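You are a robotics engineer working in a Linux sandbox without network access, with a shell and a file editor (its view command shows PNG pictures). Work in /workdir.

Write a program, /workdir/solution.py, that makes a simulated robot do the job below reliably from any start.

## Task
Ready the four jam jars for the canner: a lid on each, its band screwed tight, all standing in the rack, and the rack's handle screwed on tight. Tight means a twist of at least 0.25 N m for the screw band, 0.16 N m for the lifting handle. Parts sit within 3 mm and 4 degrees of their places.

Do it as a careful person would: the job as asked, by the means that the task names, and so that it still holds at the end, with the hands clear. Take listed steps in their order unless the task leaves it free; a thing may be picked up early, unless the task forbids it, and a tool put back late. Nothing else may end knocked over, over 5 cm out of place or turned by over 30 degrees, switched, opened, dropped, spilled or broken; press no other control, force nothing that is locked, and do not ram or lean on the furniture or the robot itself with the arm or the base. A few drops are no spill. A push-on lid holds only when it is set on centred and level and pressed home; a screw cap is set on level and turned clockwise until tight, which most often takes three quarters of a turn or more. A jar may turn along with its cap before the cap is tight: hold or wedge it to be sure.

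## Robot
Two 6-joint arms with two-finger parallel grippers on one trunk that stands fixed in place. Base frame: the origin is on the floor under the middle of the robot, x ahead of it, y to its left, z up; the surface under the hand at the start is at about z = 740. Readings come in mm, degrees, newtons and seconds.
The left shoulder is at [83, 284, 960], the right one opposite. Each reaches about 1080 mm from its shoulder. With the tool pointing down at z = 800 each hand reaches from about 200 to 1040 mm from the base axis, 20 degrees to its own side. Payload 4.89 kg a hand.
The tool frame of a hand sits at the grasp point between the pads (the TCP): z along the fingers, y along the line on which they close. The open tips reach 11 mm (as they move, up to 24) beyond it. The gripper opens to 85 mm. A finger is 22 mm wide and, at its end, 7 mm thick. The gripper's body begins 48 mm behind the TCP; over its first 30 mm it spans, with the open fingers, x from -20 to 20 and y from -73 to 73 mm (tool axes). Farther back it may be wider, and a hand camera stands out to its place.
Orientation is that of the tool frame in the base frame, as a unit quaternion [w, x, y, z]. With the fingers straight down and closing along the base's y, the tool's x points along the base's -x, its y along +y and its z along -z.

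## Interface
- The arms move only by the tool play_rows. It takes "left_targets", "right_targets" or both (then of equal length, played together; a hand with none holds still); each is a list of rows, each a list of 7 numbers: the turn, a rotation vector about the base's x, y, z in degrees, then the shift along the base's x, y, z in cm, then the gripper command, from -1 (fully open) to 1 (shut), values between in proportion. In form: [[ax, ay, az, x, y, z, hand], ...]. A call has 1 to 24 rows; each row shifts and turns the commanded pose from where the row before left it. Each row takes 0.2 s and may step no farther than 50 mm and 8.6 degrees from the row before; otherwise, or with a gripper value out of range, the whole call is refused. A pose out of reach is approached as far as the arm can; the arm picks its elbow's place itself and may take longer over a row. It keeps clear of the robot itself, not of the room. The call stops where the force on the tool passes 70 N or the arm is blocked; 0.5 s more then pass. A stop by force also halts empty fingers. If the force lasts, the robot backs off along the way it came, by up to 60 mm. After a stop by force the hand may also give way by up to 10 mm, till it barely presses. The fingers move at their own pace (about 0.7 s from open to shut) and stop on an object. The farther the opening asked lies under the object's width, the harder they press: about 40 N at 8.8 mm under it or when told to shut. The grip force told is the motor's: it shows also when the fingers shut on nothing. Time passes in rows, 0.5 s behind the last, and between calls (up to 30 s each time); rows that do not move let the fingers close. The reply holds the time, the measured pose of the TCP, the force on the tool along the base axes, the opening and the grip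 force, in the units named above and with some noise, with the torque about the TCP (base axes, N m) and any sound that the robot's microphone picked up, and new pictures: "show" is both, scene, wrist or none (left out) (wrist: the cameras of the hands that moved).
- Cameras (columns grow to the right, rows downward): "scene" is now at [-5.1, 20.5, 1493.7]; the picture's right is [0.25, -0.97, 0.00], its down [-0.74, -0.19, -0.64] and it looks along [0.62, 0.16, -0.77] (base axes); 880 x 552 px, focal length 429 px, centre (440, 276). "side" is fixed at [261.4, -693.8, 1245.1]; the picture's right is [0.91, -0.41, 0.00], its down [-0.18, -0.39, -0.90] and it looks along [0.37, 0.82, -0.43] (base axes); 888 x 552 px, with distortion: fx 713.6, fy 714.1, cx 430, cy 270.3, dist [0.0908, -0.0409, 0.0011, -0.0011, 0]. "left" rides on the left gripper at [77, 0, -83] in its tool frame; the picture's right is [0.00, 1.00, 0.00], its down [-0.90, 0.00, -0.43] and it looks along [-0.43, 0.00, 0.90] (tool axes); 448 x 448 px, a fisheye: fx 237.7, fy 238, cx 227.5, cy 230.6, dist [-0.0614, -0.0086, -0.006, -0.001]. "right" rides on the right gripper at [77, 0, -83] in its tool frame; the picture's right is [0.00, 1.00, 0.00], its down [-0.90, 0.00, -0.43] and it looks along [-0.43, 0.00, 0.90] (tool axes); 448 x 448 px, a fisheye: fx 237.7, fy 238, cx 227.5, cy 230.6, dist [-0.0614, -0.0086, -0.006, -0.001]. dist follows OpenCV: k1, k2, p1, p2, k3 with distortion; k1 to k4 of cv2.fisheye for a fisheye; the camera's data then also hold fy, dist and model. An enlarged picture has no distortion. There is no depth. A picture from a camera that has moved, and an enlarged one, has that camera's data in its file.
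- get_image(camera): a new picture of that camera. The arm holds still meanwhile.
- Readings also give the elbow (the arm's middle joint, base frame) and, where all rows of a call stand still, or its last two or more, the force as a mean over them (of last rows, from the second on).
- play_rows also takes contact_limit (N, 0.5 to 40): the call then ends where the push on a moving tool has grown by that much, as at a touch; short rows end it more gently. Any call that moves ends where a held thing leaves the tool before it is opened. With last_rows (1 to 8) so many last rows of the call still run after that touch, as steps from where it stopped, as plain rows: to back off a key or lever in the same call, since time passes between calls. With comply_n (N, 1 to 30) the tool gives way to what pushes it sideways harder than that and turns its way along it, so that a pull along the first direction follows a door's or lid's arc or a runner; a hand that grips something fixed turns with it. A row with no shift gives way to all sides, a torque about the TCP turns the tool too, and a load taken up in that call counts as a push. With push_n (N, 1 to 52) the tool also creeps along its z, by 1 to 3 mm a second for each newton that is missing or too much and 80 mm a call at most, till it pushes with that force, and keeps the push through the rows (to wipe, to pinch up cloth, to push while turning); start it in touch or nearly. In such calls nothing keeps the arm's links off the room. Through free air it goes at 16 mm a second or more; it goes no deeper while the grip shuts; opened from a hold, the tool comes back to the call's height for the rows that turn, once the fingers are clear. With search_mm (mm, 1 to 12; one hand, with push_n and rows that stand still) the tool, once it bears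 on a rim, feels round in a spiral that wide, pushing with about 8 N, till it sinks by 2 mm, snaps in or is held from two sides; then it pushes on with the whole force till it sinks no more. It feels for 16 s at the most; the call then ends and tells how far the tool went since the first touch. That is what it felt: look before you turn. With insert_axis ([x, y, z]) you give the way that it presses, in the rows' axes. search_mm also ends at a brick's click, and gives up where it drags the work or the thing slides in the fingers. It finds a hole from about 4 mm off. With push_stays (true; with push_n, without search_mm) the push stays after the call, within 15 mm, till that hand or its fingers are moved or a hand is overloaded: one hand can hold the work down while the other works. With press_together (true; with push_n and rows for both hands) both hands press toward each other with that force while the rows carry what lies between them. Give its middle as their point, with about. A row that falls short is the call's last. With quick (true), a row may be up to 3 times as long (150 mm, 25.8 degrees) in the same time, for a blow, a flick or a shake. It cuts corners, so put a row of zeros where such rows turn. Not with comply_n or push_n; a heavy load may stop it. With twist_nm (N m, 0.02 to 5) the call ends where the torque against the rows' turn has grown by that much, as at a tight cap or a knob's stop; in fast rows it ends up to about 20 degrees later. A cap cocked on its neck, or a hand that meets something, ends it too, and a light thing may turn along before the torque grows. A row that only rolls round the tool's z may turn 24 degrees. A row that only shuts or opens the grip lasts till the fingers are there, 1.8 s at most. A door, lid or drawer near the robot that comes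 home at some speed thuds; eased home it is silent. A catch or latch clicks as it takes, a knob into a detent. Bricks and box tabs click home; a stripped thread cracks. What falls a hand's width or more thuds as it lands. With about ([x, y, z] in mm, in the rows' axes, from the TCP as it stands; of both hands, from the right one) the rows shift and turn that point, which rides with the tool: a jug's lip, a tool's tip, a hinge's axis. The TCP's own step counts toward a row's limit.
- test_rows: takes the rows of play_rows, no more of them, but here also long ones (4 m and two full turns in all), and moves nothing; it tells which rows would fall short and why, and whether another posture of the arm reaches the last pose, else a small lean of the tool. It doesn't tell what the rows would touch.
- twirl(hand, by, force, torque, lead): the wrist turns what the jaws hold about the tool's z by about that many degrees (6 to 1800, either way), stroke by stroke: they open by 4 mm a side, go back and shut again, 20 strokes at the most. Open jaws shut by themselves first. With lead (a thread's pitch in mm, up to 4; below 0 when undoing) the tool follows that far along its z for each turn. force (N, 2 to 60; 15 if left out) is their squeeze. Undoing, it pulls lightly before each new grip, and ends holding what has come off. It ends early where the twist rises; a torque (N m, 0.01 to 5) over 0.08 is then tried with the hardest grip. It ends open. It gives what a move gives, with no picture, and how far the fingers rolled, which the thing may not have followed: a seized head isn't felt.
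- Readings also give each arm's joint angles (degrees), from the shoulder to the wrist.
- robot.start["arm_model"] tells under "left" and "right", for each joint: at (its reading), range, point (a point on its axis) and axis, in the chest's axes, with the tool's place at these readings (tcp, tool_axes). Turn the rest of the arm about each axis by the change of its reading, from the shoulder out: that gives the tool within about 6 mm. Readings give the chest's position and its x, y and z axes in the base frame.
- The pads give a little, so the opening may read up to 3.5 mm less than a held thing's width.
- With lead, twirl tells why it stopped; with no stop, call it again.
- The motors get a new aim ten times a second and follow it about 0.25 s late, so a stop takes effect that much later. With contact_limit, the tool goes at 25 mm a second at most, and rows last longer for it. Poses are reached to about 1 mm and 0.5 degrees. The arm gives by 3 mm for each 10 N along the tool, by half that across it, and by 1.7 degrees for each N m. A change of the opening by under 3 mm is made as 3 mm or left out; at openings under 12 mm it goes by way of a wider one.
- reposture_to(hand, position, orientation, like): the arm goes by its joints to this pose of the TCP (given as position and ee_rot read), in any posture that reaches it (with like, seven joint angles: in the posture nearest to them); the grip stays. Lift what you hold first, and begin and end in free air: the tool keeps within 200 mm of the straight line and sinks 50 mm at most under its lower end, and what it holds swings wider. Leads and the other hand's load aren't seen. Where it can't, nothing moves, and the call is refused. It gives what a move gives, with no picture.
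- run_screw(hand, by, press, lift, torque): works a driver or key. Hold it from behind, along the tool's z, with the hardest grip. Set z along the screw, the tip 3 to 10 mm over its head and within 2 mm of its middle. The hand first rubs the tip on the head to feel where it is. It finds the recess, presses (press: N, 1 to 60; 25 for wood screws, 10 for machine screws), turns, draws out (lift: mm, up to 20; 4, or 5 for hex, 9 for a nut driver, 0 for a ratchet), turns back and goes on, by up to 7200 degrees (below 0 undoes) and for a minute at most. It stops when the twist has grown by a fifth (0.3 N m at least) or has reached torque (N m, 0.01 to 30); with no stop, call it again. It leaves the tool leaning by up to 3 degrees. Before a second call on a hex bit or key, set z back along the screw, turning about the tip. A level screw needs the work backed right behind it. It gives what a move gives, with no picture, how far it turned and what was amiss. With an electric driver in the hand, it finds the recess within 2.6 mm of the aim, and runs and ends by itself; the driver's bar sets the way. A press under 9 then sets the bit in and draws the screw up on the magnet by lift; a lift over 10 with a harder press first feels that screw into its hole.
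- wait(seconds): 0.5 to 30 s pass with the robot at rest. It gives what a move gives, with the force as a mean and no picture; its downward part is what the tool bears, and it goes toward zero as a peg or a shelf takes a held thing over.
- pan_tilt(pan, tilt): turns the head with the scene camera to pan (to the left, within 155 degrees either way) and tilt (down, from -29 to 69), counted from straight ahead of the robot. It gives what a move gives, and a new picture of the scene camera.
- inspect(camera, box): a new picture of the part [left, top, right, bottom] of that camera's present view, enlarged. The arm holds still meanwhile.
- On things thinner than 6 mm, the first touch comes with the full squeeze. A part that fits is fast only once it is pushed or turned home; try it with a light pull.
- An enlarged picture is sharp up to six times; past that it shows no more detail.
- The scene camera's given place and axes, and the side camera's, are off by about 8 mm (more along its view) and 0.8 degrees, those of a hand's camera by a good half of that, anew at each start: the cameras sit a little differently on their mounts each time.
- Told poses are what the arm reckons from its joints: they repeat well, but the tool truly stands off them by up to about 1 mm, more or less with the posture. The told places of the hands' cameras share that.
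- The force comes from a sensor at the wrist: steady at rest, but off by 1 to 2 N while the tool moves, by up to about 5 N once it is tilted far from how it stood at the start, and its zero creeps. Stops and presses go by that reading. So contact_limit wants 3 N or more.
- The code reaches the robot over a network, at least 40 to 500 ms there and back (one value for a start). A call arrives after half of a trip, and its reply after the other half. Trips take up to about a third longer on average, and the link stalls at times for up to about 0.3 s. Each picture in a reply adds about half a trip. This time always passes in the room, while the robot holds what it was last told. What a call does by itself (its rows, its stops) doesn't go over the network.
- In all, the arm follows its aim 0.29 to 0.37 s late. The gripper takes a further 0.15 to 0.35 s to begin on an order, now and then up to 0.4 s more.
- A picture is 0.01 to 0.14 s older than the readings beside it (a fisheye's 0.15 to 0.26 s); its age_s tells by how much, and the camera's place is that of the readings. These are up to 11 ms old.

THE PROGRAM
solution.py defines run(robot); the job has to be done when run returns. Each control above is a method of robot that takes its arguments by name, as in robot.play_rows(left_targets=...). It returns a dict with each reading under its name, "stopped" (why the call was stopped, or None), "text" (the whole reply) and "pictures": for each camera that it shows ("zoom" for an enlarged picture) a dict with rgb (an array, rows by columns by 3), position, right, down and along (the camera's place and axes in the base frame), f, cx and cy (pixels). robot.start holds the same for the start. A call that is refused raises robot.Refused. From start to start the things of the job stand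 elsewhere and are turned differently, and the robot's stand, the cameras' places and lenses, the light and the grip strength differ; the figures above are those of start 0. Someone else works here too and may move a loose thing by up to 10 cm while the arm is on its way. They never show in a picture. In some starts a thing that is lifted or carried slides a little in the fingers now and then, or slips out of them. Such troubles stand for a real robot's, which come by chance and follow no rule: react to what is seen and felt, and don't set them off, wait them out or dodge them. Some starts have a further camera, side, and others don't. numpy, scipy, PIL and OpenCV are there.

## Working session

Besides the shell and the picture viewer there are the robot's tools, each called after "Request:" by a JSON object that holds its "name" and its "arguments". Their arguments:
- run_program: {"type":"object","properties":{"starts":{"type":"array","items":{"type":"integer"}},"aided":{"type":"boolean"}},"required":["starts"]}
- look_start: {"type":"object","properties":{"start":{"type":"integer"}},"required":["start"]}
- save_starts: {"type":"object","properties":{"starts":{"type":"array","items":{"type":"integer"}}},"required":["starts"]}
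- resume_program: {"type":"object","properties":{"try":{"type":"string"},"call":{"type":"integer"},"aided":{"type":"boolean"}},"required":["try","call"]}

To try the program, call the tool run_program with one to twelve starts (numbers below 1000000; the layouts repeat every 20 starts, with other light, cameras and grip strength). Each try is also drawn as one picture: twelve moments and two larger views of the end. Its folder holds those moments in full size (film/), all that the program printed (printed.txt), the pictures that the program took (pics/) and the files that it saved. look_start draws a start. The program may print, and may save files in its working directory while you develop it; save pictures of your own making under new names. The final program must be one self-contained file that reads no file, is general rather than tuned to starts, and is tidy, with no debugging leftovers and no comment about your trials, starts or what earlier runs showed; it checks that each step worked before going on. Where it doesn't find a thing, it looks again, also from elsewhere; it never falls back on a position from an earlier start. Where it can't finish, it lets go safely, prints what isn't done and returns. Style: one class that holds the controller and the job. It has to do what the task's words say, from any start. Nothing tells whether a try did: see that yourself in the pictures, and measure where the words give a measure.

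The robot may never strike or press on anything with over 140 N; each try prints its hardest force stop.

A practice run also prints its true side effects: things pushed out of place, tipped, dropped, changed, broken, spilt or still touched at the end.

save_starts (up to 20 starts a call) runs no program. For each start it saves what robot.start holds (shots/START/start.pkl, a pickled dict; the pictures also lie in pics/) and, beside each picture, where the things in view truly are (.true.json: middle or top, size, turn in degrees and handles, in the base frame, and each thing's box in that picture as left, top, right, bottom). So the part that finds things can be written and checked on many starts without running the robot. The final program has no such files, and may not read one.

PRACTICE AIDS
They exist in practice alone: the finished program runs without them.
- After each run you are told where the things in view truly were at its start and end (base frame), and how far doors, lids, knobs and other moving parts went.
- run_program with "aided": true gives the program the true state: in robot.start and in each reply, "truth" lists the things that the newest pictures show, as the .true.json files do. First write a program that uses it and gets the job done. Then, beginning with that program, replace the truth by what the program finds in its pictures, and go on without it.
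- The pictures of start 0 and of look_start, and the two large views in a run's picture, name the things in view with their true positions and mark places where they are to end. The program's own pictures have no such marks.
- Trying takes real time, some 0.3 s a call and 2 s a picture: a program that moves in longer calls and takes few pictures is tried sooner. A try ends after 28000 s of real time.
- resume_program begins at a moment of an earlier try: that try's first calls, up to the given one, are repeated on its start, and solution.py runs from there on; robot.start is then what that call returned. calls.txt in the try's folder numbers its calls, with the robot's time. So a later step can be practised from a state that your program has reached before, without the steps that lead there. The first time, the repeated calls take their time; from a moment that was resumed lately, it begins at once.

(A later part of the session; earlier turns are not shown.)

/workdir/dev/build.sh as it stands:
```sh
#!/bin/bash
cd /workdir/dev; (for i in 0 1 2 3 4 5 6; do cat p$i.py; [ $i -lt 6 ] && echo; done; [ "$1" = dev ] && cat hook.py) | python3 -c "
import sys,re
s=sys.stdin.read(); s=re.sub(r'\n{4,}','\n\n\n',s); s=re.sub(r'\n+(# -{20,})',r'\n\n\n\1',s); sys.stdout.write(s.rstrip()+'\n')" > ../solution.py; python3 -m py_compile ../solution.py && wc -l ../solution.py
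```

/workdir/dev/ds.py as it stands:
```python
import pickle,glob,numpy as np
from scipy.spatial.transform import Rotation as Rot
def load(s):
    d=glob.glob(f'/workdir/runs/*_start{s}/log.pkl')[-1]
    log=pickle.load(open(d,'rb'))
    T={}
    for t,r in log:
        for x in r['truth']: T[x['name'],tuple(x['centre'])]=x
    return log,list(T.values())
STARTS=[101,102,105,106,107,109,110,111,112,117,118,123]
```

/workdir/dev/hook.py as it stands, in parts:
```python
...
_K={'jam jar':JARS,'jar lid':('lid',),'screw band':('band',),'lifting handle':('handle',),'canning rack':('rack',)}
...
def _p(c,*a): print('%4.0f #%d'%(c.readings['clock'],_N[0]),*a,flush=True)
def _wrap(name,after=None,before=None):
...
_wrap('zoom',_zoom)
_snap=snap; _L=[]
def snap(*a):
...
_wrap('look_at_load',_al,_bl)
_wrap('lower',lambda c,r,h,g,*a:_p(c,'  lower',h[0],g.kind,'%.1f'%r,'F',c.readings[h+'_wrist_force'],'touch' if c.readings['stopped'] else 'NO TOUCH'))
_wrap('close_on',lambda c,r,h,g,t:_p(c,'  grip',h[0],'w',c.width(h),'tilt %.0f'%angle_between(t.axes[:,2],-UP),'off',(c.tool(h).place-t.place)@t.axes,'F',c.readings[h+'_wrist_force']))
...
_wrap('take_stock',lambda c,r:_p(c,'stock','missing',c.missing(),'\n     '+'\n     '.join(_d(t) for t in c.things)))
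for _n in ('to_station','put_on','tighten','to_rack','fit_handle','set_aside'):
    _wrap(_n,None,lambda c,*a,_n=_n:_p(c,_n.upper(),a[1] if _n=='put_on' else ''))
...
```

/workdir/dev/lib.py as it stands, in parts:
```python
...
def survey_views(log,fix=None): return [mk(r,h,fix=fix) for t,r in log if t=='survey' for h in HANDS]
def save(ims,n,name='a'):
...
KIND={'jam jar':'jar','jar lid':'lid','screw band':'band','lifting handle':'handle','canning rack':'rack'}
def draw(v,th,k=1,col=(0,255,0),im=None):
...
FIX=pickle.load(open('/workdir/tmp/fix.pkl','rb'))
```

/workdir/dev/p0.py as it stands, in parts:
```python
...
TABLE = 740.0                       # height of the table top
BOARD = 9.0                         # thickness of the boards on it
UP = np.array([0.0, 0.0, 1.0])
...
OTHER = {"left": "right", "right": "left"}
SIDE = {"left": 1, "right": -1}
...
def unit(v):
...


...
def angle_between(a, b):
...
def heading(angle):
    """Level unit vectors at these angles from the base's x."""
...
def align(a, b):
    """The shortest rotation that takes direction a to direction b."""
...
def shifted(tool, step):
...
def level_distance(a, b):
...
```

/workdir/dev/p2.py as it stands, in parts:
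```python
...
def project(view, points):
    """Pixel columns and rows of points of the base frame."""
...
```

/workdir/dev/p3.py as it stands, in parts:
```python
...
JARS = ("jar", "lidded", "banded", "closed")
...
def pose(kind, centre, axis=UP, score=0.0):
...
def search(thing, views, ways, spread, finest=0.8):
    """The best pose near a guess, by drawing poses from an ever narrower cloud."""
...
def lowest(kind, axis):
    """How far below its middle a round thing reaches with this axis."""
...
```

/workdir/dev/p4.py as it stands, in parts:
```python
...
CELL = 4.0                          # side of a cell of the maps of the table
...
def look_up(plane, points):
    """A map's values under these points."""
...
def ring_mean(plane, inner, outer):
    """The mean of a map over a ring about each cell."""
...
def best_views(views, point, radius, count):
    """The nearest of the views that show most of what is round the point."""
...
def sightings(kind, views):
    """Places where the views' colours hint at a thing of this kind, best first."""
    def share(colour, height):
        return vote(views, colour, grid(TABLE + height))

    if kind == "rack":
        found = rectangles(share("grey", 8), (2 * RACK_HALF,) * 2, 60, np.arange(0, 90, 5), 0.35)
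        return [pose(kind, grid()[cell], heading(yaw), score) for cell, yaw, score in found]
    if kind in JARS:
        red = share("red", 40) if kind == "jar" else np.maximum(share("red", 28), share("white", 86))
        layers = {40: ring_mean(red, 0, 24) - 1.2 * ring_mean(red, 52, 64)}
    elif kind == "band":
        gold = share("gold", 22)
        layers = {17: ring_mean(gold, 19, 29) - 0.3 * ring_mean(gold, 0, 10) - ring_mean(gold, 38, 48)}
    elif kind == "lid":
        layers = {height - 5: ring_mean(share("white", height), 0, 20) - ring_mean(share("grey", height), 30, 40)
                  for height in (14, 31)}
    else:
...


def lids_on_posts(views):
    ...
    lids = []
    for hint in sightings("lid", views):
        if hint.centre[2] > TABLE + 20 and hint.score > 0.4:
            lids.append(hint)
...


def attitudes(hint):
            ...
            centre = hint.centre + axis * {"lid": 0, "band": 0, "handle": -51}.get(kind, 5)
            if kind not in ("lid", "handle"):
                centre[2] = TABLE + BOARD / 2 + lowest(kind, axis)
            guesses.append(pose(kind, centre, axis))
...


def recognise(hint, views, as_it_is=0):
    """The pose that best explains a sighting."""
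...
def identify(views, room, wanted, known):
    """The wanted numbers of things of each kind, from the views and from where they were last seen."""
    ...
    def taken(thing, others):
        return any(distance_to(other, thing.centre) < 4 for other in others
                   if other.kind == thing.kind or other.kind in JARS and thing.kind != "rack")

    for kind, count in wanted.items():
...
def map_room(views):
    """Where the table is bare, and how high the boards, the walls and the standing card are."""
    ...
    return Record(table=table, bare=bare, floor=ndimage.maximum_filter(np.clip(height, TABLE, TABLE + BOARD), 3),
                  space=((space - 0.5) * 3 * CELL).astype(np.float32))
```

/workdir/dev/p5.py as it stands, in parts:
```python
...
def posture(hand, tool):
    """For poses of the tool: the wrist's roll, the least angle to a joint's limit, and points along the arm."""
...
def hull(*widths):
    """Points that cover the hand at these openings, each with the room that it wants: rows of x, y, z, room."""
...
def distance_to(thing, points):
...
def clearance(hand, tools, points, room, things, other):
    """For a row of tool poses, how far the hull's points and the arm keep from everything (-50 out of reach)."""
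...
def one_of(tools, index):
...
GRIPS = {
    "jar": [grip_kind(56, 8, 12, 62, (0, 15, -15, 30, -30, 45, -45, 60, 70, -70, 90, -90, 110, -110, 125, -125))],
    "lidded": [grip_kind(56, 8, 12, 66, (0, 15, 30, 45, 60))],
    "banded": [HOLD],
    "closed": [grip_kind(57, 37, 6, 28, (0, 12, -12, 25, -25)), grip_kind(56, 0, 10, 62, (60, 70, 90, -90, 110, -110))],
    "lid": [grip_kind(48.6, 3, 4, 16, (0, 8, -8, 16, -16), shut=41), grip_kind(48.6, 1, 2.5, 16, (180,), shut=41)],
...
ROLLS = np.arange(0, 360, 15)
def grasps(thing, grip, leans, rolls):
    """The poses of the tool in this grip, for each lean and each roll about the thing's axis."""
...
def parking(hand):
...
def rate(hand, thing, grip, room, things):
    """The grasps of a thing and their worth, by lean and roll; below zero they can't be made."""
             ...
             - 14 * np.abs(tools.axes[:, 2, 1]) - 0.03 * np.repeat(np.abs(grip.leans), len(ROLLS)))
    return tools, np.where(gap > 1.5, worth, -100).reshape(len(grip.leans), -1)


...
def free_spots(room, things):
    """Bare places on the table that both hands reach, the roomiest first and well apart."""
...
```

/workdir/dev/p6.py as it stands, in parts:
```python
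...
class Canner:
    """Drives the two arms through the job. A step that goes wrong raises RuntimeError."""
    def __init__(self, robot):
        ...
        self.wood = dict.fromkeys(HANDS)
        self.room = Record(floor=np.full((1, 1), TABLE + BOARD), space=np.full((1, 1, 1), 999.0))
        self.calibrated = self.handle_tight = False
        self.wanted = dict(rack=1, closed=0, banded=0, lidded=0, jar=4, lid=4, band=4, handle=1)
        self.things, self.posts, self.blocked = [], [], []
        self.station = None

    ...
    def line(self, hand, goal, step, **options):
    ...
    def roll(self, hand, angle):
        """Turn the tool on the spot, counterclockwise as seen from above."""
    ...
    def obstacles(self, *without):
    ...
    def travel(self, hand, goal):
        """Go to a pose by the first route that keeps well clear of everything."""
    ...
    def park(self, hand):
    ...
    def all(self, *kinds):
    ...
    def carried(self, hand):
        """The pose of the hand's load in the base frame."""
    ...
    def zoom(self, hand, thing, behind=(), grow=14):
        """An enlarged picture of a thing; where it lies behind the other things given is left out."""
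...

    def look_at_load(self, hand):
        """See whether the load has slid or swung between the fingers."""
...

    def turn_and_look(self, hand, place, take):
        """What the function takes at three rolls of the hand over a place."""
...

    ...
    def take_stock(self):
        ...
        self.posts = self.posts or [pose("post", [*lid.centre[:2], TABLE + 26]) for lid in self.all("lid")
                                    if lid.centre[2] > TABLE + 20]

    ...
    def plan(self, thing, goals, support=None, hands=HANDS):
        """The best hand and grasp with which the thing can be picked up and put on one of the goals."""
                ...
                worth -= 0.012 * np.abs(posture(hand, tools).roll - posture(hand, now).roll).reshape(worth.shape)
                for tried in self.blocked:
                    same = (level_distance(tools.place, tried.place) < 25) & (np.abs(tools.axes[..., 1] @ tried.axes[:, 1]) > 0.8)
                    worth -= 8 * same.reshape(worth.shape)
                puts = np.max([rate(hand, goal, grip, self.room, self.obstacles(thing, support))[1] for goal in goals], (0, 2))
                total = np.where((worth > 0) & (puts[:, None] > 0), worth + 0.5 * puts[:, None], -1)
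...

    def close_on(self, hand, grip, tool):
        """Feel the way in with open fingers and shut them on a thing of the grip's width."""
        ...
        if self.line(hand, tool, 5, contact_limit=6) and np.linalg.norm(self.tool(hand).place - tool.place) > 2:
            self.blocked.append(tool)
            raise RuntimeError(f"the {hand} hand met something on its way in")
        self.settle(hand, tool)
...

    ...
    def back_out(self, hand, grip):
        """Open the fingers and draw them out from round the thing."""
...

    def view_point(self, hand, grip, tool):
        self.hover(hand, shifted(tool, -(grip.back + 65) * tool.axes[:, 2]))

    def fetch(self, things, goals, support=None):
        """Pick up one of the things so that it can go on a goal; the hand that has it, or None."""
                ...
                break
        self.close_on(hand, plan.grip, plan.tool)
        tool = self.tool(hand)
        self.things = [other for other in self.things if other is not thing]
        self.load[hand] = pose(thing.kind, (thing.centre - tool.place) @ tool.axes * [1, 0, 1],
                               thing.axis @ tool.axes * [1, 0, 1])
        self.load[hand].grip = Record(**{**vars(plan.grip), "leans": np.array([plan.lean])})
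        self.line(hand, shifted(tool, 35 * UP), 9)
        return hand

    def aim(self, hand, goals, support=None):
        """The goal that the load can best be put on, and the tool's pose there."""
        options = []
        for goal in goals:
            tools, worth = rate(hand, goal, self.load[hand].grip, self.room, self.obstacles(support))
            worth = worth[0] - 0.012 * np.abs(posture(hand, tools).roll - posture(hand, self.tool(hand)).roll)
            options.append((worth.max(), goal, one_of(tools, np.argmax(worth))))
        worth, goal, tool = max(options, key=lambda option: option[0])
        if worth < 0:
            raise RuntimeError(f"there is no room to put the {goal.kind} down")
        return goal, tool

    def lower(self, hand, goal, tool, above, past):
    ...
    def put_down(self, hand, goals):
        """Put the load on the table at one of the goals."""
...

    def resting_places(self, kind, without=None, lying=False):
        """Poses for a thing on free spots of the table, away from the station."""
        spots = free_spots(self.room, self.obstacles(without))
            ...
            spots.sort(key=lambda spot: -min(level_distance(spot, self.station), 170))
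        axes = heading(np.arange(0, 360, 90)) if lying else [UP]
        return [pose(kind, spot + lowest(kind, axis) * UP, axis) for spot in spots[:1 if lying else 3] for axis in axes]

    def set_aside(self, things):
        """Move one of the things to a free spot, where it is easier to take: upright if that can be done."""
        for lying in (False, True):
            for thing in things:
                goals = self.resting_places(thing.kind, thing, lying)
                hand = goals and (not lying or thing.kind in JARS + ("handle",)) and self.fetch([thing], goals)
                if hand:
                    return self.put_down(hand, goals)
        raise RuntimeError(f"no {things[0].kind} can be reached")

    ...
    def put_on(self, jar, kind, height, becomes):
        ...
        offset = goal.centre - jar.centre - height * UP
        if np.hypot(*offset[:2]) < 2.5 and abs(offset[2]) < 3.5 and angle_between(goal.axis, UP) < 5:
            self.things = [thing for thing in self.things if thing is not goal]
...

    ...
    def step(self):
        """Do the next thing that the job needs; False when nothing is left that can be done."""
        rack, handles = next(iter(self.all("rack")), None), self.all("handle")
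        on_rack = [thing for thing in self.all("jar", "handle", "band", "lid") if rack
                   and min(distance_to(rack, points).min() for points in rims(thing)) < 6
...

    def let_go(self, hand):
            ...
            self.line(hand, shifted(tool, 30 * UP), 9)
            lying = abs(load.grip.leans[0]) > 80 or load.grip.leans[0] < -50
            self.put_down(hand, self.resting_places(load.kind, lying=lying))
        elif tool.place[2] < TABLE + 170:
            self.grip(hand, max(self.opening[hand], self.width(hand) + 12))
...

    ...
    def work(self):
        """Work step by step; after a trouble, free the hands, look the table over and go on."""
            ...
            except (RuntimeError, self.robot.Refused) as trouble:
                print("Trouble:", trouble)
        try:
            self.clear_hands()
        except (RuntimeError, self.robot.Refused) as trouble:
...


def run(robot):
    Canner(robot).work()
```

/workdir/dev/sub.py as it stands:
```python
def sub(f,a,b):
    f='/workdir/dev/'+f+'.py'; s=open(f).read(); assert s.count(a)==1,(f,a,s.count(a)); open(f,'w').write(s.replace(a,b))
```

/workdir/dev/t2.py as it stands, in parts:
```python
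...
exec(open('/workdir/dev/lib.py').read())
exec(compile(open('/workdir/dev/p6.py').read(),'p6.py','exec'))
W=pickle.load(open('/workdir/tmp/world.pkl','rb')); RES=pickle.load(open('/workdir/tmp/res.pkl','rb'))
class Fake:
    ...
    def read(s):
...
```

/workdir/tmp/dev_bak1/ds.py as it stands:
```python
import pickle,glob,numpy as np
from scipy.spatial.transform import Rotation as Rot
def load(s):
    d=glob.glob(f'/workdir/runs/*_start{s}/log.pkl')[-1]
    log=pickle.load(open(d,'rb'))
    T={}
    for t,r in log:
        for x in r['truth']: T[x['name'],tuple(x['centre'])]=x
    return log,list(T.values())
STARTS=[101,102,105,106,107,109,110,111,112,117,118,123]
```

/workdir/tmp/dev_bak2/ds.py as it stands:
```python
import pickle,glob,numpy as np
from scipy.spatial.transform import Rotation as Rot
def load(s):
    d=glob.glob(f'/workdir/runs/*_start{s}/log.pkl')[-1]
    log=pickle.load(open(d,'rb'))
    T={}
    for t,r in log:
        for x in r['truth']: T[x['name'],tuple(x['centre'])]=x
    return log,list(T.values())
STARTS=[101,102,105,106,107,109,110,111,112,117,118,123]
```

```bash
cd /workdir && cat > dev/a4.py <<'E'
exec(open('/workdir/dev/lib.py').read())
room=Record(floor=np.full((1,1),860.),space=np.full((1,1,1),999.))
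best=[]
for x in (400,450,500,550):
   for z in (930,980,1030):
    for az in range(-180,0,15):
      for el in (-20,0,20,40):
        ax=unit(heading(az)*np.cos(np.radians(el))+UP*np.sin(np.radians(el)))
        lid=pose('lid',[x,0,z],ax); out=[]
        for h,grip in (('left',GRIPS['lid'][1]),('right',GRIPS['lid'][0])):
            T=grasps(lid,grip,grip.leans[:1],ROLLS); m=np.minimum(posture(h,T).margin,posture(h,shifted(T,-100*T.axes[:,:,2])).margin)
            gap=clearance(h,T,hull(60),room,[],parking(OTHER[h])); out.append(np.minimum(m,gap))
            if (x,z,az,el)==(450,980,-45,0): print(h,m.round(),gap.round(),posture(h,T).points[0].round(),sep='\n')
        s=np.minimum(out[0],np.maximum(np.roll(out[1],6),np.roll(out[1],-6))); best.append((s.max().round(),int((s>10).sum()),x,z,az,el))
for b in sorted(best)[::-1][:12]: print(b)
E
python3 dev/a4.py
```

```text
left
[-11. -11. -11. -11. -11. -11. -11. -11. -11. -11. -11. -11. -11. -11. -11. -11. -11. -11. -11. -11. -11. -11. -11. -11.]
[-50. -50. -50. -50. -50. -50. -50. -50. -50. -50. -50. -50. -50. -50. -50. -50. -50. -50. -50. -50. -50. -50. -50. -50.]
[[ 317.  300.  880.]
 [ 318.  301.  936.]
 [ 319.  302.  992.]
 [ 320.  302. 1048.]
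 [ 321.  303. 1104.]
 [ 322.  303. 1160.]
 [ 323.  304. 1216.]
 [ 325.  305. 1272.]
 [ 271.  182. 1272.]
 [ 218.  205. 1210.]
 [ 165.  228. 1147.]
 [ 292.  242.  880.]
 [ 266.  184.  880.]
 [ 266.  184.  930.]
 [ 266.  184.  980.]
 [ 294.  156.  980.]]
right
[ 23.  23.  23.  23.  23.  23.  23.  23.  23.  23.  23.  23.  23.  23.  23.  23.  20.   5. -10.   5.  20.  23.  23.  23.]
[107. 107. 107. 107. 107. 107. 107. 107. 107. 107. 107. 107. 107. 107. 107. 100.  62.  43. -50.  43.  62. 100. 107. 107.]
[[ 657. -311. 1080.]
 [ 610. -320. 1109.]
 [ 563. -329. 1139.]
 [ 517. -338. 1168.]
 [ 470. -347. 1197.]
 [ 423. -356. 1227.]
 [ 376. -365. 1256.]
 [ 329. -374. 1286.]
 [ 307. -242. 1286.]
 [ 253. -251. 1220.]
 [ 199. -260. 1155.]
 [ 646. -248. 1080.]
 [ 636. -186. 1080.]
 [ 636. -186. 1030.]
 [ 636. -186.  980.]
 [ 607. -157.  980.]]
(np.float64(10.0), 21, 550, 1030, -60, -20)
(np.float64(10.0), 0, 550, 1030, -75, -20)
(np.float64(10.0), 0, 550, 1030, -105, 20)
(np.float64(10.0), 0, 550, 1030, -120, 20)
(np.float64(10.0), 0, 500, 1030, -75, -20)
(np.float64(9.0), 0, 500, 1030, -105, 20)
(np.float64(7.0), 0, 550, 1030, -45, -20)
(np.float64(6.0), 0, 550, 1030, -135, 20)
(np.float64(5.0), 0, 500, 1030, -30, -20)
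(np.float64(5.0), 0, 450, 1030, -75, -20)
(np.float64(5.0), 0, 450, 1030, -105, 20)
(np.float64(4.0), 0, 500, 1030, -150, 20)
```

```bash
cd /workdir && python3 -c "
import pickle
s=pickle.load(open('shots/0/start.pkl','rb'))
for h in ('left','right'):
    m=s['arm_model'][h]; print(h,[ (j['at'],j['range']) for j in (m['joints'] if isinstance(m,dict) and 'joints' in m else m)])
" ; sed -i 's/for x in (400,450,500,550):/for x,y in [(x,y) for x in (500,560,620) for y in (-150,-75,0,75,150)]:/; s/for z in (930,980,1030)/for z in (980,1040,1100)/; s/\[x,0,z\]/[x,y,z]/; s/,x,z,az,el))$/,x,y,z,az,el))/; s/for el in (-20,0,20,40)/for el in (-30,-15,0,15,30)/; s/range(-180,0,15)/range(-150,-20,15)/; /print(h,m.round/d' dev/a4.py && python3 dev/a4.py
```

```text
(np.float64(33.0), 21, 560, 150, 1100, -120, 30)
(np.float64(33.0), 21, 560, -150, 1100, -60, -30)
(np.float64(31.0), 21, 500, -150, 1100, -45, -30)
(np.float64(30.0), 22, 500, 150, 1100, -135, 30)
(np.float64(30.0), 21, 500, 150, 1100, -120, 30)
(np.float64(30.0), 21, 500, 150, 1100, -150, 30)
(np.float64(30.0), 21, 500, -150, 1100, -60, -30)
(np.float64(29.0), 21, 560, -75, 1100, -60, -30)
(np.float64(29.0), 21, 500, -150, 1100, -30, -30)
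(np.float64(28.0), 21, 620, -150, 1040, -60, -15)
(np.float64(28.0), 21, 560, 75, 1100, -120, 30)
(np.float64(27.0), 22, 560, 150, 1100, -135, 30)Traceback (most recent call last):
  File "<string>", line 5, in <module>
    m=s['arm_model'][h]; print(h,[ (j['at'],j['range']) for j in (m['joints'] if isinstance(m,dict) and 'joints' in m else m)])
                                    ~^^^^^^
TypeError: string indices must be integers, not 'str'
```

```bash
cd /workdir && cat > tmp/ed2.py <<'E'
import sys,re; sys.path.insert(0,'dev')
from sub import sub
s=open('dev/p6.py').read()
a=s.index('    def look_at_load'); b=s.index('    def turn_and_look')
s=s[:a]+'''    def fit_load(self, hand):
        """The pose of the load in the tool's frame, as the hand's camera shows it."""
        tool, load, expected = self.tool(hand), self.load[hand], self.carried(hand)
        views, (x, y, z) = [self.zoom(hand, expected)], tool.axes.T
        swing = y * (0.6 if load.kind == "handle" else 1.5)
        pivot = load.grip.height * expected.axis
        ways = np.array([[*x, 0, 0, 0], [*y * 0.4, 0, 0, 0], [*z, 0, 0, 0], [*np.cross(pivot, np.radians(swing)), *swing]])
        found = max((search(expected, views, ways, spread, 0.5) for spread in (2.5, 7)), key=lambda fit: fit.score)
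        fit = snap(found, views, ways, (1.5, 1.0, 0.7))
        return pose(load.kind, (fit.centre - tool.place) @ tool.axes, fit.axis @ tool.axes, found.score)

    def look_at_load(self, hand):
        """See whether the load has slid or swung between the fingers since it was taken."""
        load, seen = self.load[hand], self.fit_load(hand)
        slide, swing = (seen.centre - load.seen.centre) * [1, 0, 1], angle_between(seen.axis, load.seen.axis)
        sideways = abs(slide @ unit([1, 0, 0.8]))
        if min(seen.score, load.seen.score) > 0.35 and (sideways > 1.2 or swing > (1.5 if load.kind == "handle" else 5)):
            load.centre, load.axis, load.seen = load.centre + slide, align(load.seen.axis, seen.axis) @ load.axis, seen

'''+s[b:]
open('dev/p6.py','w').write(s)
sub('p6','''        self.things, self.posts, self.blocked = [], [], []''','''        self.things, self.posts, self.aims = [], [], []''')
sub('p6','''space=np.full((1, 1, 1), 999.0))''','''space=np.full((1, 1, 1), 999.0), failed=[])''')
sub('p4','''space=((space - 0.5) * 3 * CELL).astype(np.float32))''','''space=((space - 0.5) * 3 * CELL).astype(np.float32), failed=[])''')
sub('p6','''                for tried in self.blocked:
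                    same = (level_distance(tools.place, tried.place) < 25) & (np.abs(tools.axes[..., 1] @ tried.axes[:, 1]) > 0.8)
                    worth -= 8 * same.reshape(worth.shape)
''','')
sub('p6','''            self.blocked.append(tool)
''','')
sub('p5','''    return tools, np.where(gap > 1.5, worth, -100).reshape(len(grip.leans), -1)''',
'''    for failed in room.failed:
        alike = (level_distance(tools.place, failed.place) < 25) & (np.abs(tools.axes[..., 1] @ failed.axes[:, 1]) > 0.8)
        worth = np.where(alike, 0.7 * worth, worth)
    return tools, np.where(gap > 1.5, worth, -100).reshape(len(grip.leans), -1)''')
sub('p6','''    def view_point(self, hand, grip, tool):
''','''    def view_point(self, hand, grip, tool):
        self.aims.append(tool)
''')
sub('p6','''        self.close_on(hand, plan.grip, plan.tool)
        tool = self.tool(hand)
        self.things = [other for other in self.things if other is not thing]
        self.load[hand] = pose(thing.kind, (thing.centre - tool.place) @ tool.axes * [1, 0, 1],
                               thing.axis @ tool.axes * [1, 0, 1])
        self.load[hand].grip = Record(**{**vars(plan.grip), "leans": np.array([plan.lean])})
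        self.line(hand, shifted(tool, 35 * UP), 9)
        return hand
''','''        self.take(hand, thing, plan.grip, plan.lean, plan.tool)
        self.line(hand, shifted(self.tool(hand), 35 * UP), 9)
        return hand
''')
sub('p6','''    def fetch(self, things''','''    def take(self, hand, thing, grip, lean, tool):
        """Close the hand on a thing, which then is its load."""
        self.close_on(hand, grip, tool)
        tool = self.tool(hand)
        self.things = [other for other in self.things if other is not thing]
        load = pose(thing.kind, (thing.centre - tool.place) @ tool.axes * [1, 0, 1], thing.axis @ tool.axes * [1, 0, 1])
        load.grip, load.stood = Record(**{**vars(grip), "leans": np.array([lean])}), thing.axis
        self.load[hand] = load
        load.seen = self.fit_load(hand)

    def fetch(self, things''')
sub('p6','''        options = []
        for goal in goals:
            tools, worth = rate(hand, goal, self.load[hand].grip, self.room, self.obstacles(support))
            worth = worth[0] - 0.012 * np.abs(posture(hand, tools).roll - posture(hand, self.tool(hand)).roll)
            options.append((worth.max(), goal, one_of(tools, np.argmax(worth))))
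        worth, goal, tool = max(options, key=lambda option: option[0])
        if worth < 0:
            raise RuntimeError(f"there is no room to put the {goal.kind} down")
        return goal, tool
''','''        for drop in (0, 4, 12):
            options = []
            for goal in goals:
                raised = pose(goal.kind, goal.centre + drop * UP, goal.axis)
                tools, worth = rate(hand, raised, self.load[hand].grip, self.room, self.obstacles(support))
                worth = worth[0] - 0.012 * np.abs(posture(hand, tools).roll - posture(hand, self.tool(hand)).roll)
                options.append((worth.max(), goal, one_of(tools, np.argmax(worth))))
            worth, goal, tool = max(options, key=lambda option: option[0], default=(-1, None, None))
            if worth > 0:
                return goal, tool
        raise RuntimeError(f"there is no room to put the {self.load[hand].kind} down")
''')
sub('p6','''    def resting_places(self, kind, without=None, lying=False):
        """Poses for a thing on free spots of the table, away from the station."""''','''    def resting_places(self, kind, without=None, tilt=0):
        """Poses for a thing on free spots of the table, away from the station."""''')
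sub('p6','''        axes = heading(np.arange(0, 360, 90)) if lying else [UP]
        return [pose(kind, spot + lowest(kind, axis) * UP, axis) for spot in spots[:1 if lying else 3] for axis in axes]
''','''        axes = heading(np.arange(0, 360, 90)) if tilt == 90 else [UP * np.cos(np.radians(tilt))]
        return [pose(kind, spot + lowest(kind, axis) * UP, axis) for spot in spots[:4 // len(axes)] for axis in axes]

    def turn_over(self, thing):
        """Pass a thing that lies upside down to the other hand, which puts it down the right way up."""
        giver = self.fetch([thing], [thing])
        if not giver:
            return
        taker, held, grip = OTHER[giver], self.load[giver].grip, GRIPS[thing.kind][0]
        shown = pose(thing.kind, [560, 100 * SIDE[giver], 1050], heading(-120 * SIDE[giver]) + 0.55 * UP)
        gives, takes = grasps(shown, held, held.leans, ROLLS), grasps(shown, grip, [0], ROLLS + 90)
        index = np.argmax(np.minimum(posture(giver, gives).margin, 25) + np.minimum(posture(taker, takes).margin, 25)
                          - 0.02 * np.abs(posture(giver, gives).roll) - 0.02 * np.abs(posture(taker, takes).roll))
        self.travel(giver, one_of(gives, index))
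        self.opening[taker] = 85.0
        self.view_point(taker, grip, one_of(takes, index))
        self.take(taker, shown, grip, 0, one_of(takes, index))
        self.back_out(giver, held)
        self.line(giver, shifted(self.tool(giver), -70 * shown.axis), 14)
        self.park(giver)
        self.put_down(taker, self.resting_places(thing.kind))
''')
sub('p6','''        for lying in (False, True):
            for thing in things:
                goals = self.resting_places(thing.kind, thing, lying)
                hand = goals and (not lying or thing.kind in JARS + ("handle",)) and self.fetch([thing], goals)
                if hand:
                    return self.put_down(hand, goals)
        raise''','''        for tilt in (0, 90):
            for thing in things:
                if thing.kind in ("lid", "band") and thing.axis[2] < -0.7:
                    return self.turn_over(thing)
                goals = self.resting_places(thing.kind, thing, tilt)
                hand = goals and (not tilt or thing.kind in JARS + ("handle",)) and self.fetch([thing], goals)
                if hand:
                    return self.put_down(hand, goals)
        raise''')
sub('p6','''        if not giver:
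            return
''','''        if not giver:
            raise RuntimeError(f"the upturned {thing.kind} cannot be reached")
''')
sub('p6','''            lying = abs(load.grip.leans[0]) > 80 or load.grip.leans[0] < -50
            self.put_down(hand, self.resting_places(load.kind, lying=lying))
''','''            tilt = 90 * round(angle_between(load.stood, UP) / 90)
            self.put_down(hand, self.resting_places(load.kind) + self.resting_places(load.kind, tilt=tilt) * bool(tilt))
''')
sub('p6','''        if np.hypot(*offset[:2]) < 2.5 and abs(offset[2]) < 3.5 and angle_between(goal.axis, UP) < 5:''',
'''        if np.hypot(*offset[:2]) < 2.5 and -3.5 < offset[2] < 2.2 and angle_between(goal.axis, UP) < 3.5:''')
sub('p6','''        rack, handles = next(iter(self.all("rack")), None), self.all("handle")
''','''        rack, handles, self.aims = next(iter(self.all("rack")), None), self.all("handle"), []
''')
sub('p6','''                print("Trouble:", trouble)
        try:''','''                print("Trouble:", trouble)
                self.room.failed += self.aims
        try:''')
sub('p4','''        return any(distance_to(other, thing.centre) < 4 for other in others
                   if other.kind == thing.kind or other.kind in JARS and thing.kind != "rack")
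''','''        hosts = {"rack": (), "lid": JARS[1:], "band": JARS[2:]}.get(thing.kind, JARS)
        return any(distance_to(other, thing.centre) < 4 for other in others if other.kind in (thing.kind, *hosts))
''')
sub('p4','''        gold = share("gold", 22)
        layers = {17: ring_mean(gold, 19, 29) - 0.3 * ring_mean(gold, 0, 10) - ring_mean(gold, 38, 48)}''',
'''        golds = {height: share("gold", height + 5) for height in (17, 86)}
        layers = {height: ring_mean(gold, 19, 29) - 0.3 * ring_mean(gold, 0, 10) - ring_mean(gold, 38, 48)
                  for height, gold in golds.items()}''')
sub('p4','''                  for height in (14, 31)}''','''                  for height in (14, 31, 88)}''')
sub('p4','''        if hint.centre[2] > TABLE + 20 and hint.score > 0.4:''','''        if 20 < hint.centre[2] - TABLE < 40 and hint.score > 0.4:''')
sub('p4','''            if kind not in ("lid", "handle"):
                centre[2] = TABLE + BOARD / 2 + lowest(kind, axis)''','''            if kind not in ("lid", "handle") and hint.centre[2] < TABLE + 60:
                centre[2] = TABLE + BOARD / 2 + lowest(kind, axis)''')
sub('p6','''                                    if lid.centre[2] > TABLE + 20]''','''                                    if 20 < lid.centre[2] - TABLE < 40]''')
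s=open('dev/hook.py').read()
a=s.index('_snap=snap'); b=s.index("_wrap('lower'")
s=s[:a]+'''_L=[]
_wrap('fit_load',lambda c,r,h:_L.append(r))
def _bl(c,h): c._e=c.carried(h); c._s=c.load[h].seen
def _terr(c,h,t):
    T=[x for x in c.readings.get('truth',[]) if t.kind in _K.get(x['name'],())]
    if not T: return ''
    x=min(T,key=lambda x:np.linalg.norm(np.array(x['centre'])-t.centre))
    return ' TRUE%s/t%s'%((x['centre']-t.centre)@c.tool(h).axes,x.get('tilt'))
def _al(c,r,h):
    f=_L[-1]
    _p(c,'  load',h[0],f.kind,'slide',f.centre-c._s.centre,'%.1fdeg s%.2f/%.2f'%(angle_between(f.axis,c._s.axis),c._s.score,f.score),'USED' if c.load[h].seen is f else '',_terr(c,h,c._e))
_wrap('look_at_load',_al,_bl)
_wrap('take',lambda c,r,h,*a:_p(c,'  ref',c.load[h].seen.centre-c.load[h].centre,'%.1fdeg s%.2f'%(angle_between(c.load[h].seen.axis,c.load[h].axis),c.load[h].seen.score),_terr(c,h,c.carried(h))))
'''+s[b:]
s=s.replace("'fit_handle','set_aside')","'fit_handle','set_aside','turn_over')")
s=s.replace('''def run(robot):
    c=Canner(robot); t0=_time.time()
    try: c.work()
    finally:
''','''import builtins as _b
_LOG=open('log.txt','w')
def print(*a,**k):
    _b.print(*a,file=_LOG,flush=True)
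    s=' '.join(map(str,a))
    if s.startswith(('Trouble','Not done','The jars','real')): _b.print(s[:160],flush=True)
def run(robot):
    c=Canner(robot); t0=_time.time()
    try: c.work()
    finally:
''')
open('dev/hook.py','w').write(s)
E
python3 tmp/ed2.py && dev/build.sh dev && cat dev/t2.py dev/c11.py
```

```text
1679 ../solution.py
# offline planning check on true layouts, with a kinematic fake robot
exec(open('/workdir/dev/lib.py').read())
exec(compile(open('/workdir/dev/p6.py').read(),'p6.py','exec'))
W=pickle.load(open('/workdir/tmp/world.pkl','rb')); RES=pickle.load(open('/workdir/tmp/res.pkl','rb'))
class Fake:
    Refused=KeyboardInterrupt
    def __init__(s):
        s.t={'left':frame([600,374,1083],DOWN),'right':frame([537,-160,1088],DOWN)}; s.w=dict.fromkeys(HANDS,85.); s.clock=0; s.start=s.read(); s.m=0
    def read(s):
        r={'stopped':None}
        for h in HANDS:
            q=Rotation.from_matrix(s.t[h].axes).as_quat(); r[h+'_ee_rot']=[q[3],*q[:3]]; r[h+'_position']=s.t[h].place; r[h+'_grip_width']=s.w[h]; r[h+'_moment']=[0,0,0]
        return r
    def play_rows(s,**k):
        h='left' if 'left_targets' in k else 'right'; rows=np.array(k[h+'_targets'])
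        for r in rows:
            assert np.linalg.norm(r[3:6])<=5 and (np.linalg.norm(r[:3])<=8.6 or not r[3:6].any())
            s.t[h]=frame(s.t[h].place+10*r[3:6],turn(r[:3])@s.t[h].axes)
            if posture(h,s.t[h]).margin<-4: print('   LIMIT',h,s.t[h].place,posture(h,s.t[h]).margin)
            s.clock+=max(.2,np.linalg.norm(r[3:6])*10/25*('contact_limit' in k))
        s.clock+=.8
        if not s.c.load[h]: s.w[h]=(1-rows[-1,6])*42.5
        return s.read()
class C(Canner):
    def look(s,h,t): pass
    def look_at_load(s,h): pass
    def shut(s,h,g): s.opening[h]=g.shut; s.robot.w[h]=g.width; s.readings.update(s.robot.read())
    def screw(s,h,p,g,st,sw): print('sweep',sw,end=' '); s.back_out(h,g)
    def lower(s,h,goal,tool,a,p):
        r=Canner.lower(s,h,goal,tool,a,0); return 0
    def close_on(s,h,g,t):
        print('[%s w%d tilt%d]'%(h[0],g.width,angle_between(t.axes[:,2],-UP)),end=' '); Canner.close_on(s,h,g,t)
    def set_aside(s,t): print('ASIDE',t[0].kind,end=' '); return Canner.set_aside(s,t)
for st in [int(a) for a in sys.argv[1:]] or STARTS:
    log,T=load(st); room=map_room(survey_views(log,FIX[st])); f=Fake(); c=C(f); f.c=c; c.room=room; t0=time.time()
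    th=[]
    for x in sorted(RES[st],key=lambda x:-x.score):
        if not any(o.kind==x.kind and level_distance(o.centre,x.centre)<30 for o in th):
            t=min((t for t in T if KIND.get(t['name'])==x.kind),key=lambda t:level_distance(x.centre,t['centre']))
            if x.kind!='rack':
                x.centre=np.array(t['centre'])
                if t['tilt']<2: x.axis=UP
            th.append(x)
    for t in T:
        if t['name']=='jar lid' and not any(o.kind=='lid' and level_distance(o.centre,t['centre'])<30 for o in th): th.append(pose('lid',t['centre']))
    c.things=th; c.posts=[pose('post',l.centre) for l in c.all('lid')]
    print('START',st,len(th))
    try:
        n=0
        while c.step() and n<40: n+=1; print('|',end=' ')
        c.clear_hands()
    except RuntimeError as e:
        import traceback; print('FAIL',e,[ (x.name,x.lineno) for x in traceback.extract_tb(e.__traceback__)])
    print('\n  ',c.undone(),'station',c.station,'sim %.0f cpu %.0f'%(f.clock,time.time()-t0))
exec(open('/workdir/dev/lib.py').read())
ims=[]; RES={}
def tilt(th): return angle_between(th.axis,UP)
def crop(v,th):
    im=draw(v,th,3); u=(project(v,th.centre)*3).astype(int); im=np.pad(im,((150,150),(150,150),(0,0)))
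    u=np.clip(u,0,1343); return im[u[1]:u[1]+300,u[0]:u[0]+300]
for s in STARTS:
    log,T=load(s); V=survey_views(log,FIX[s]); room=map_room(V); print(s); RES[s]=[]
    for name,k in KIND.items():
        o=[]; t0=time.time()
        H=[h for h in sightings(k,V,*ROOM) if room.table[tuple(((h.centre[:2]-ROOM[0])/CELL).astype(int))]]
        for hnt in H[:{'lid':4,'rack':1,'handle':4}.get(k,5)]:
            th=recognise(hnt,V)
            t=min((t for t in T if t['name']==name),key=lambda t:level_distance(th.centre,t['centre']))
            d=th.centre-t['centre']
            if level_distance(d,0*d)>60: o.append('FALSE %.2f'%th.score); continue
            RES[s].append(th)
            if k=='rack': o.append('%.2f %s yaw %.1f'%(th.score,d[:2].round(1),(np.degrees(np.arctan2(th.axis[1],th.axis[0]))-t['yaw']+45)%90-45)); continue
            bad=np.linalg.norm(d)>4 or abs(tilt(th)-t['tilt'])>5
            o.append('%.2f [%.0f %.0f %.0f] %d/%d%s|'%(th.score,*d,tilt(th),t['tilt'],' BAD'*int(bad)))
            if t['tilt']>25 or bad: ims.append(crop(best_views(V,th.centre,40,1)[0],th))
        print('   %.0fs'%(time.time()-t0),k,*o)
pickle.dump(RES,open('/workdir/tmp/res.pkl','wb'))
save(ims[:24],6)
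```

```bash
cd /workdir && python3 - <<'E'
s=open('dev/t2.py').read()
s=s.replace("    def look_at_load(s,h): pass\n","    def look_at_load(s,h): pass\n    def fit_load(s,h): return s.load[h]\n")
s=s.replace("    c.things=th;","    if os.environ.get('FLIP'):\n        for k,dy in (('lid',-120),('band',150)):\n            x=[o for o in th if o.kind==k][0]; sp=free_spots(room,th)[0]; x.axis=-UP; x.centre=sp+[30,dy,lowest(k,-UP)]\n    c.things=th;")
open('dev/t2.py','w').write(s)
E
cat > dev/c14.py <<'E'
exec(open('/workdir/dev/lib.py').read())
for s in [int(a) for a in sys.argv[1:]] or STARTS:
    log,T=load(s); V=survey_views(log,FIX[s]); room=map_room(V); t0=time.time()
    F=identify(V,room,dict(rack=1, closed=0, banded=0, lidded=0, jar=4, lid=4, band=4, handle=1),[]); o=[]
    for th in F:
        t=min((t for t in T if KIND.get(t['name'])==th.kind),key=lambda t:level_distance(th.centre,t['centre'])); d=th.centre-t['centre']+16*UP*(th.kind=='rack')
        tl=angle_between(th.axis,UP)*(th.kind!='rack')
        if np.linalg.norm(d)>5 or abs(tl-t['tilt'])>9: o.append('%s %.2f %s %d/%d'%(th.kind,th.score,d.round(),tl,t['tilt']))
    print(s,len(F),'%.0fs'%(time.time()-t0),o,flush=True)
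E
(timeout 550 python3 dev/c14.py > tmp/c14.txt 2>&1 &) ; FLIP=1 timeout 550 python3 dev/t2.py 101 105 111 106 107 112 2>&1 | cut -c1-900; cat tmp/c14.txt
```

```text
START 101 14
[l w56 tilt0] | [r w48 tilt0] | [r w57 tilt0] | [l w56 tilt71] [r w57 tilt0] sweep 110 | [l w57 tilt0] | [l w56 tilt0] | [r w48 tilt0] | [l w57 tilt0] | [r w56 tilt71] [l w57 tilt0] sweep 110 | [l w57 tilt0] | [l w56 tilt0] | [r w48 tilt7] | [r w57 tilt0] | [r w56 tilt71] [l w57 tilt0] sweep 110 | [l w57 tilt0] | [l w56 tilt20] | ASIDE lid [l w48 tilt0] [r w48 tilt61] | [r w48 tilt0] | ASIDE band [r w57 tilt0] [l w57 tilt61] | [r w57 tilt0] | [l w56 tilt80] [r w57 tilt0] sweep 295 | [l w57 tilt0] | [r w32 tilt0] sweep 295 | 
   [] station [304.  26. 740.] sim 593 cpu 48
START 105 14
[l w56 tilt0] | [r w48 tilt0] | [r w57 tilt0] | [r w56 tilt80] [l w57 tilt0] sweep 295 | [r w57 tilt0] | [l w56 tilt0] | [r w48 tilt0] | [l w57 tilt0] | [r w56 tilt80] [l w57 tilt0] sweep 295 | [r w57 tilt0] | [l w56 tilt41] | [r w48 tilt0] | [r w57 tilt0] | [r w56 tilt80] [l w57 tilt0] sweep 295 | [r w57 tilt0] | [l w56 tilt19] | ASIDE lid [r w48 tilt0] [l w48 tilt61] | [l w48 tilt0] | ASIDE band [l w57 tilt0] [r w57 tilt61] | [r w57 tilt0] | [r w56 tilt80] [l w57 tilt0] sweep 295 | [r w57 tilt0] | ASIDE handle [r w10 tilt22] | [r w32 tilt0] sweep 295 | 
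   [] station [380.  -6. 740.] sim 622 cpu 47
START 111 14
[l w56 tilt0] | [r w48 tilt0] | [l w57 tilt7] | [l w56 tilt71] [r w57 tilt0] sweep 110 | [l w57 tilt0] | [l w56 tilt0] | [r w48 tilt0] | [r w57 tilt9] | [r w56 tilt80] [l w57 tilt0] sweep 295 | [r w57 tilt0] | [l w56 tilt0] | [r w48 tilt0] | [l w57 tilt18] | [r w56 tilt80] [l w57 tilt0] sweep 295 | [r w57 tilt0] | [r w56 tilt16] | ASIDE lid [l w48 tilt0] [r w48 tilt61] | [l w48 tilt0] | ASIDE band [r w57 tilt0] [l w57 tilt61] | [l w57 tilt0] | [r w56 tilt80] [l w57 tilt0] sweep 295 | [r w57 tilt0] | [r w32 tilt0] sweep 295 | 
   [] station [308.  26. 740.] sim 609 cpu 44
START 106 14
[l w56 tilt0] | [r w48 tilt0] | [l w57 tilt0] | [l w56 tilt80] [r w57 tilt0] sweep 295 | [l w57 tilt0] | [l w56 tilt0] | [l w48 tilt0] | [l w57 tilt9] | [l w56 tilt80] [r w57 tilt0] sweep 295 | [l w57 tilt0] | [l w56 tilt0] | [l w48 tilt7] | [r w57 tilt19] | [r w56 tilt80] [l w57 tilt0] sweep 295 | [l w57 tilt0] | [l w56 tilt0] | ASIDE lid [r w48 tilt0] [l w48 tilt61] | [r w48 tilt0] | ASIDE band [l w57 tilt0] [r w57 tilt61] | [l w57 tilt0] | [r w56 tilt80] [l w57 tilt0] sweep 295 | [l w57 tilt0] | ASIDE handle [r w32 tilt0] | [l w32 tilt0] sweep 295 | 
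   [] station [484.  30. 740.] sim 638 cpu 43
START 107 14
ASIDE jar [l w56 tilt38] | ASIDE handle [l w10 tilt45] | [r w56 tilt14] FAIL the right hand has no free way [('<module>', 54), ('step', 621), ('to_station', 508), ('put_down', 385), ('lower', 31), ('lower', 365), ('travel', 114)]

   ['a jar has no lid', 'a jar has no lid', 'a jar has no lid', 'a jar has no lid', 'only 0 of the jars stand closed in the rack', 'the handle is not screwed on'] station [448. 318. 740.] sim 63 cpu 12
START 112 14
[l w56 tilt0] | [r w48 tilt0] | [r w57 tilt20] | [r w56 tilt80] [l w57 tilt0] sweep 295 | [r w57 tilt0] | [l w56 tilt0] | [r w48 tilt0] | [l w57 tilt0] | [l w56 tilt80] [r w57 tilt0] sweep 295 | [l w57 tilt0] | [l w56 tilt16] | [r w48 tilt0] | [r w57 tilt0] | [l w56 tilt80] [r w57 tilt0] sweep 295 | [l w57 tilt0] | ASIDE jar [l w56 tilt33] | [l w56 tilt20] | ASIDE lid [l w48 tilt0] [r w48 tilt61] | [r w48 tilt0] | ASIDE band [r w57 tilt0] [l w57 tilt61] | [l w57 tilt0] | [l w56 tilt80] [r w57 tilt0] sweep 295 | [l w57 tilt0] | [r w32 tilt0] sweep 295 | 
   [] station [312.  26. 740.] sim 621 cpu 49
101 14 21s []
102 14 20s []
105 14 19s []
106 14 17s ['jar 1.50 [ 3.  2. -5.] 4/0', 'jar 1.38 [ 2.  0. -5.] 3/0', 'handle 1.03 [ 2.  0. -6.] 0/0']
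107 14 20s ['handle 0.68 [442. 641. -28.] 65/109']
109 14 21s []
110 14 22s []
111 14 19s []
112 14 18s ['band 1.37 [ 1. -2. -1.] 21/0']
117 14 19s []
118 14 21s []
```

```bash
cd /workdir && cat > dev/c15.py <<'E'
exec(open('/workdir/dev/lib.py').read())
s=107
log,T=load(s); V=survey_views(log,FIX[s]); room=map_room(V); print([t for t in T if 'handle' in t['name']])
ims=[]
for h in [h for h in sightings('handle',V) if look_up(room.table,h.centre)][:10]:
    th=recognise(h,V); print(h.centre,'%.2f'%h.score,th.centre,th.axis,'%.2f'%th.score)
    v=best_views(V,th.centre,40,1)[0]; im=draw(v,th,3); u=(project(v,th.centre)*3).astype(int); im=np.pad(im,((150,150),(150,150),(0,0))); u=np.clip(u,0,1343); ims.append(im[u[1]:u[1]+300,u[0]:u[0]+300])
save(ims,5)
E
python3 dev/c15.py
```

```text
[{'name': 'lifting handle', 'centre': [703.0, 44.0, 782.0], 'size': [32.0, 32.0, 123.0], 'yaw': 53.0, 'tilt': 109, 'foot_top_z': [741.0, 823.0]}]
[1056.  662.  850.] 0.47 [1061.98  657.36  799.45] [-0.27  0.23  0.93] 0.20
[684.  90. 764.] 0.46 [705.23  40.95 781.58] [-0.32  0.88 -0.35] 0.67
[1012.  662.  850.] 0.45 [1013.6   660.84  792.29] [-0.13  0.05  0.99] 0.14
[536. 730. 764.] 0.43 [500.02 742.96 739.83] [ 0.99 -0.13  0.07] 0.42
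[ 900. -610.  850.] 0.39 [ 908.51 -606.35  785.4 ] [-0.05 -0.24  0.97] 0.13
[1128.  730.  764.] 0.38 [1145.31  685.47  753.71] [-0.47  0.77  0.42] 0.68
[ 336. -110.  764.] 0.35 [347.61 -52.18 740.62] [-0.15 -0.95  0.26] 0.27
[892. 694. 850.] 0.32 [895.28 713.34 809.9 ] [ 0.32 -0.28  0.91] 0.26
[360. 286. 850.] 0.32 [349.   283.39 797.52] [0.2  0.01 0.98] 0.18
[364.  98. 850.] 0.32 [372.09 113.14 794.79] [0.22 0.22 0.95] 0.25
```

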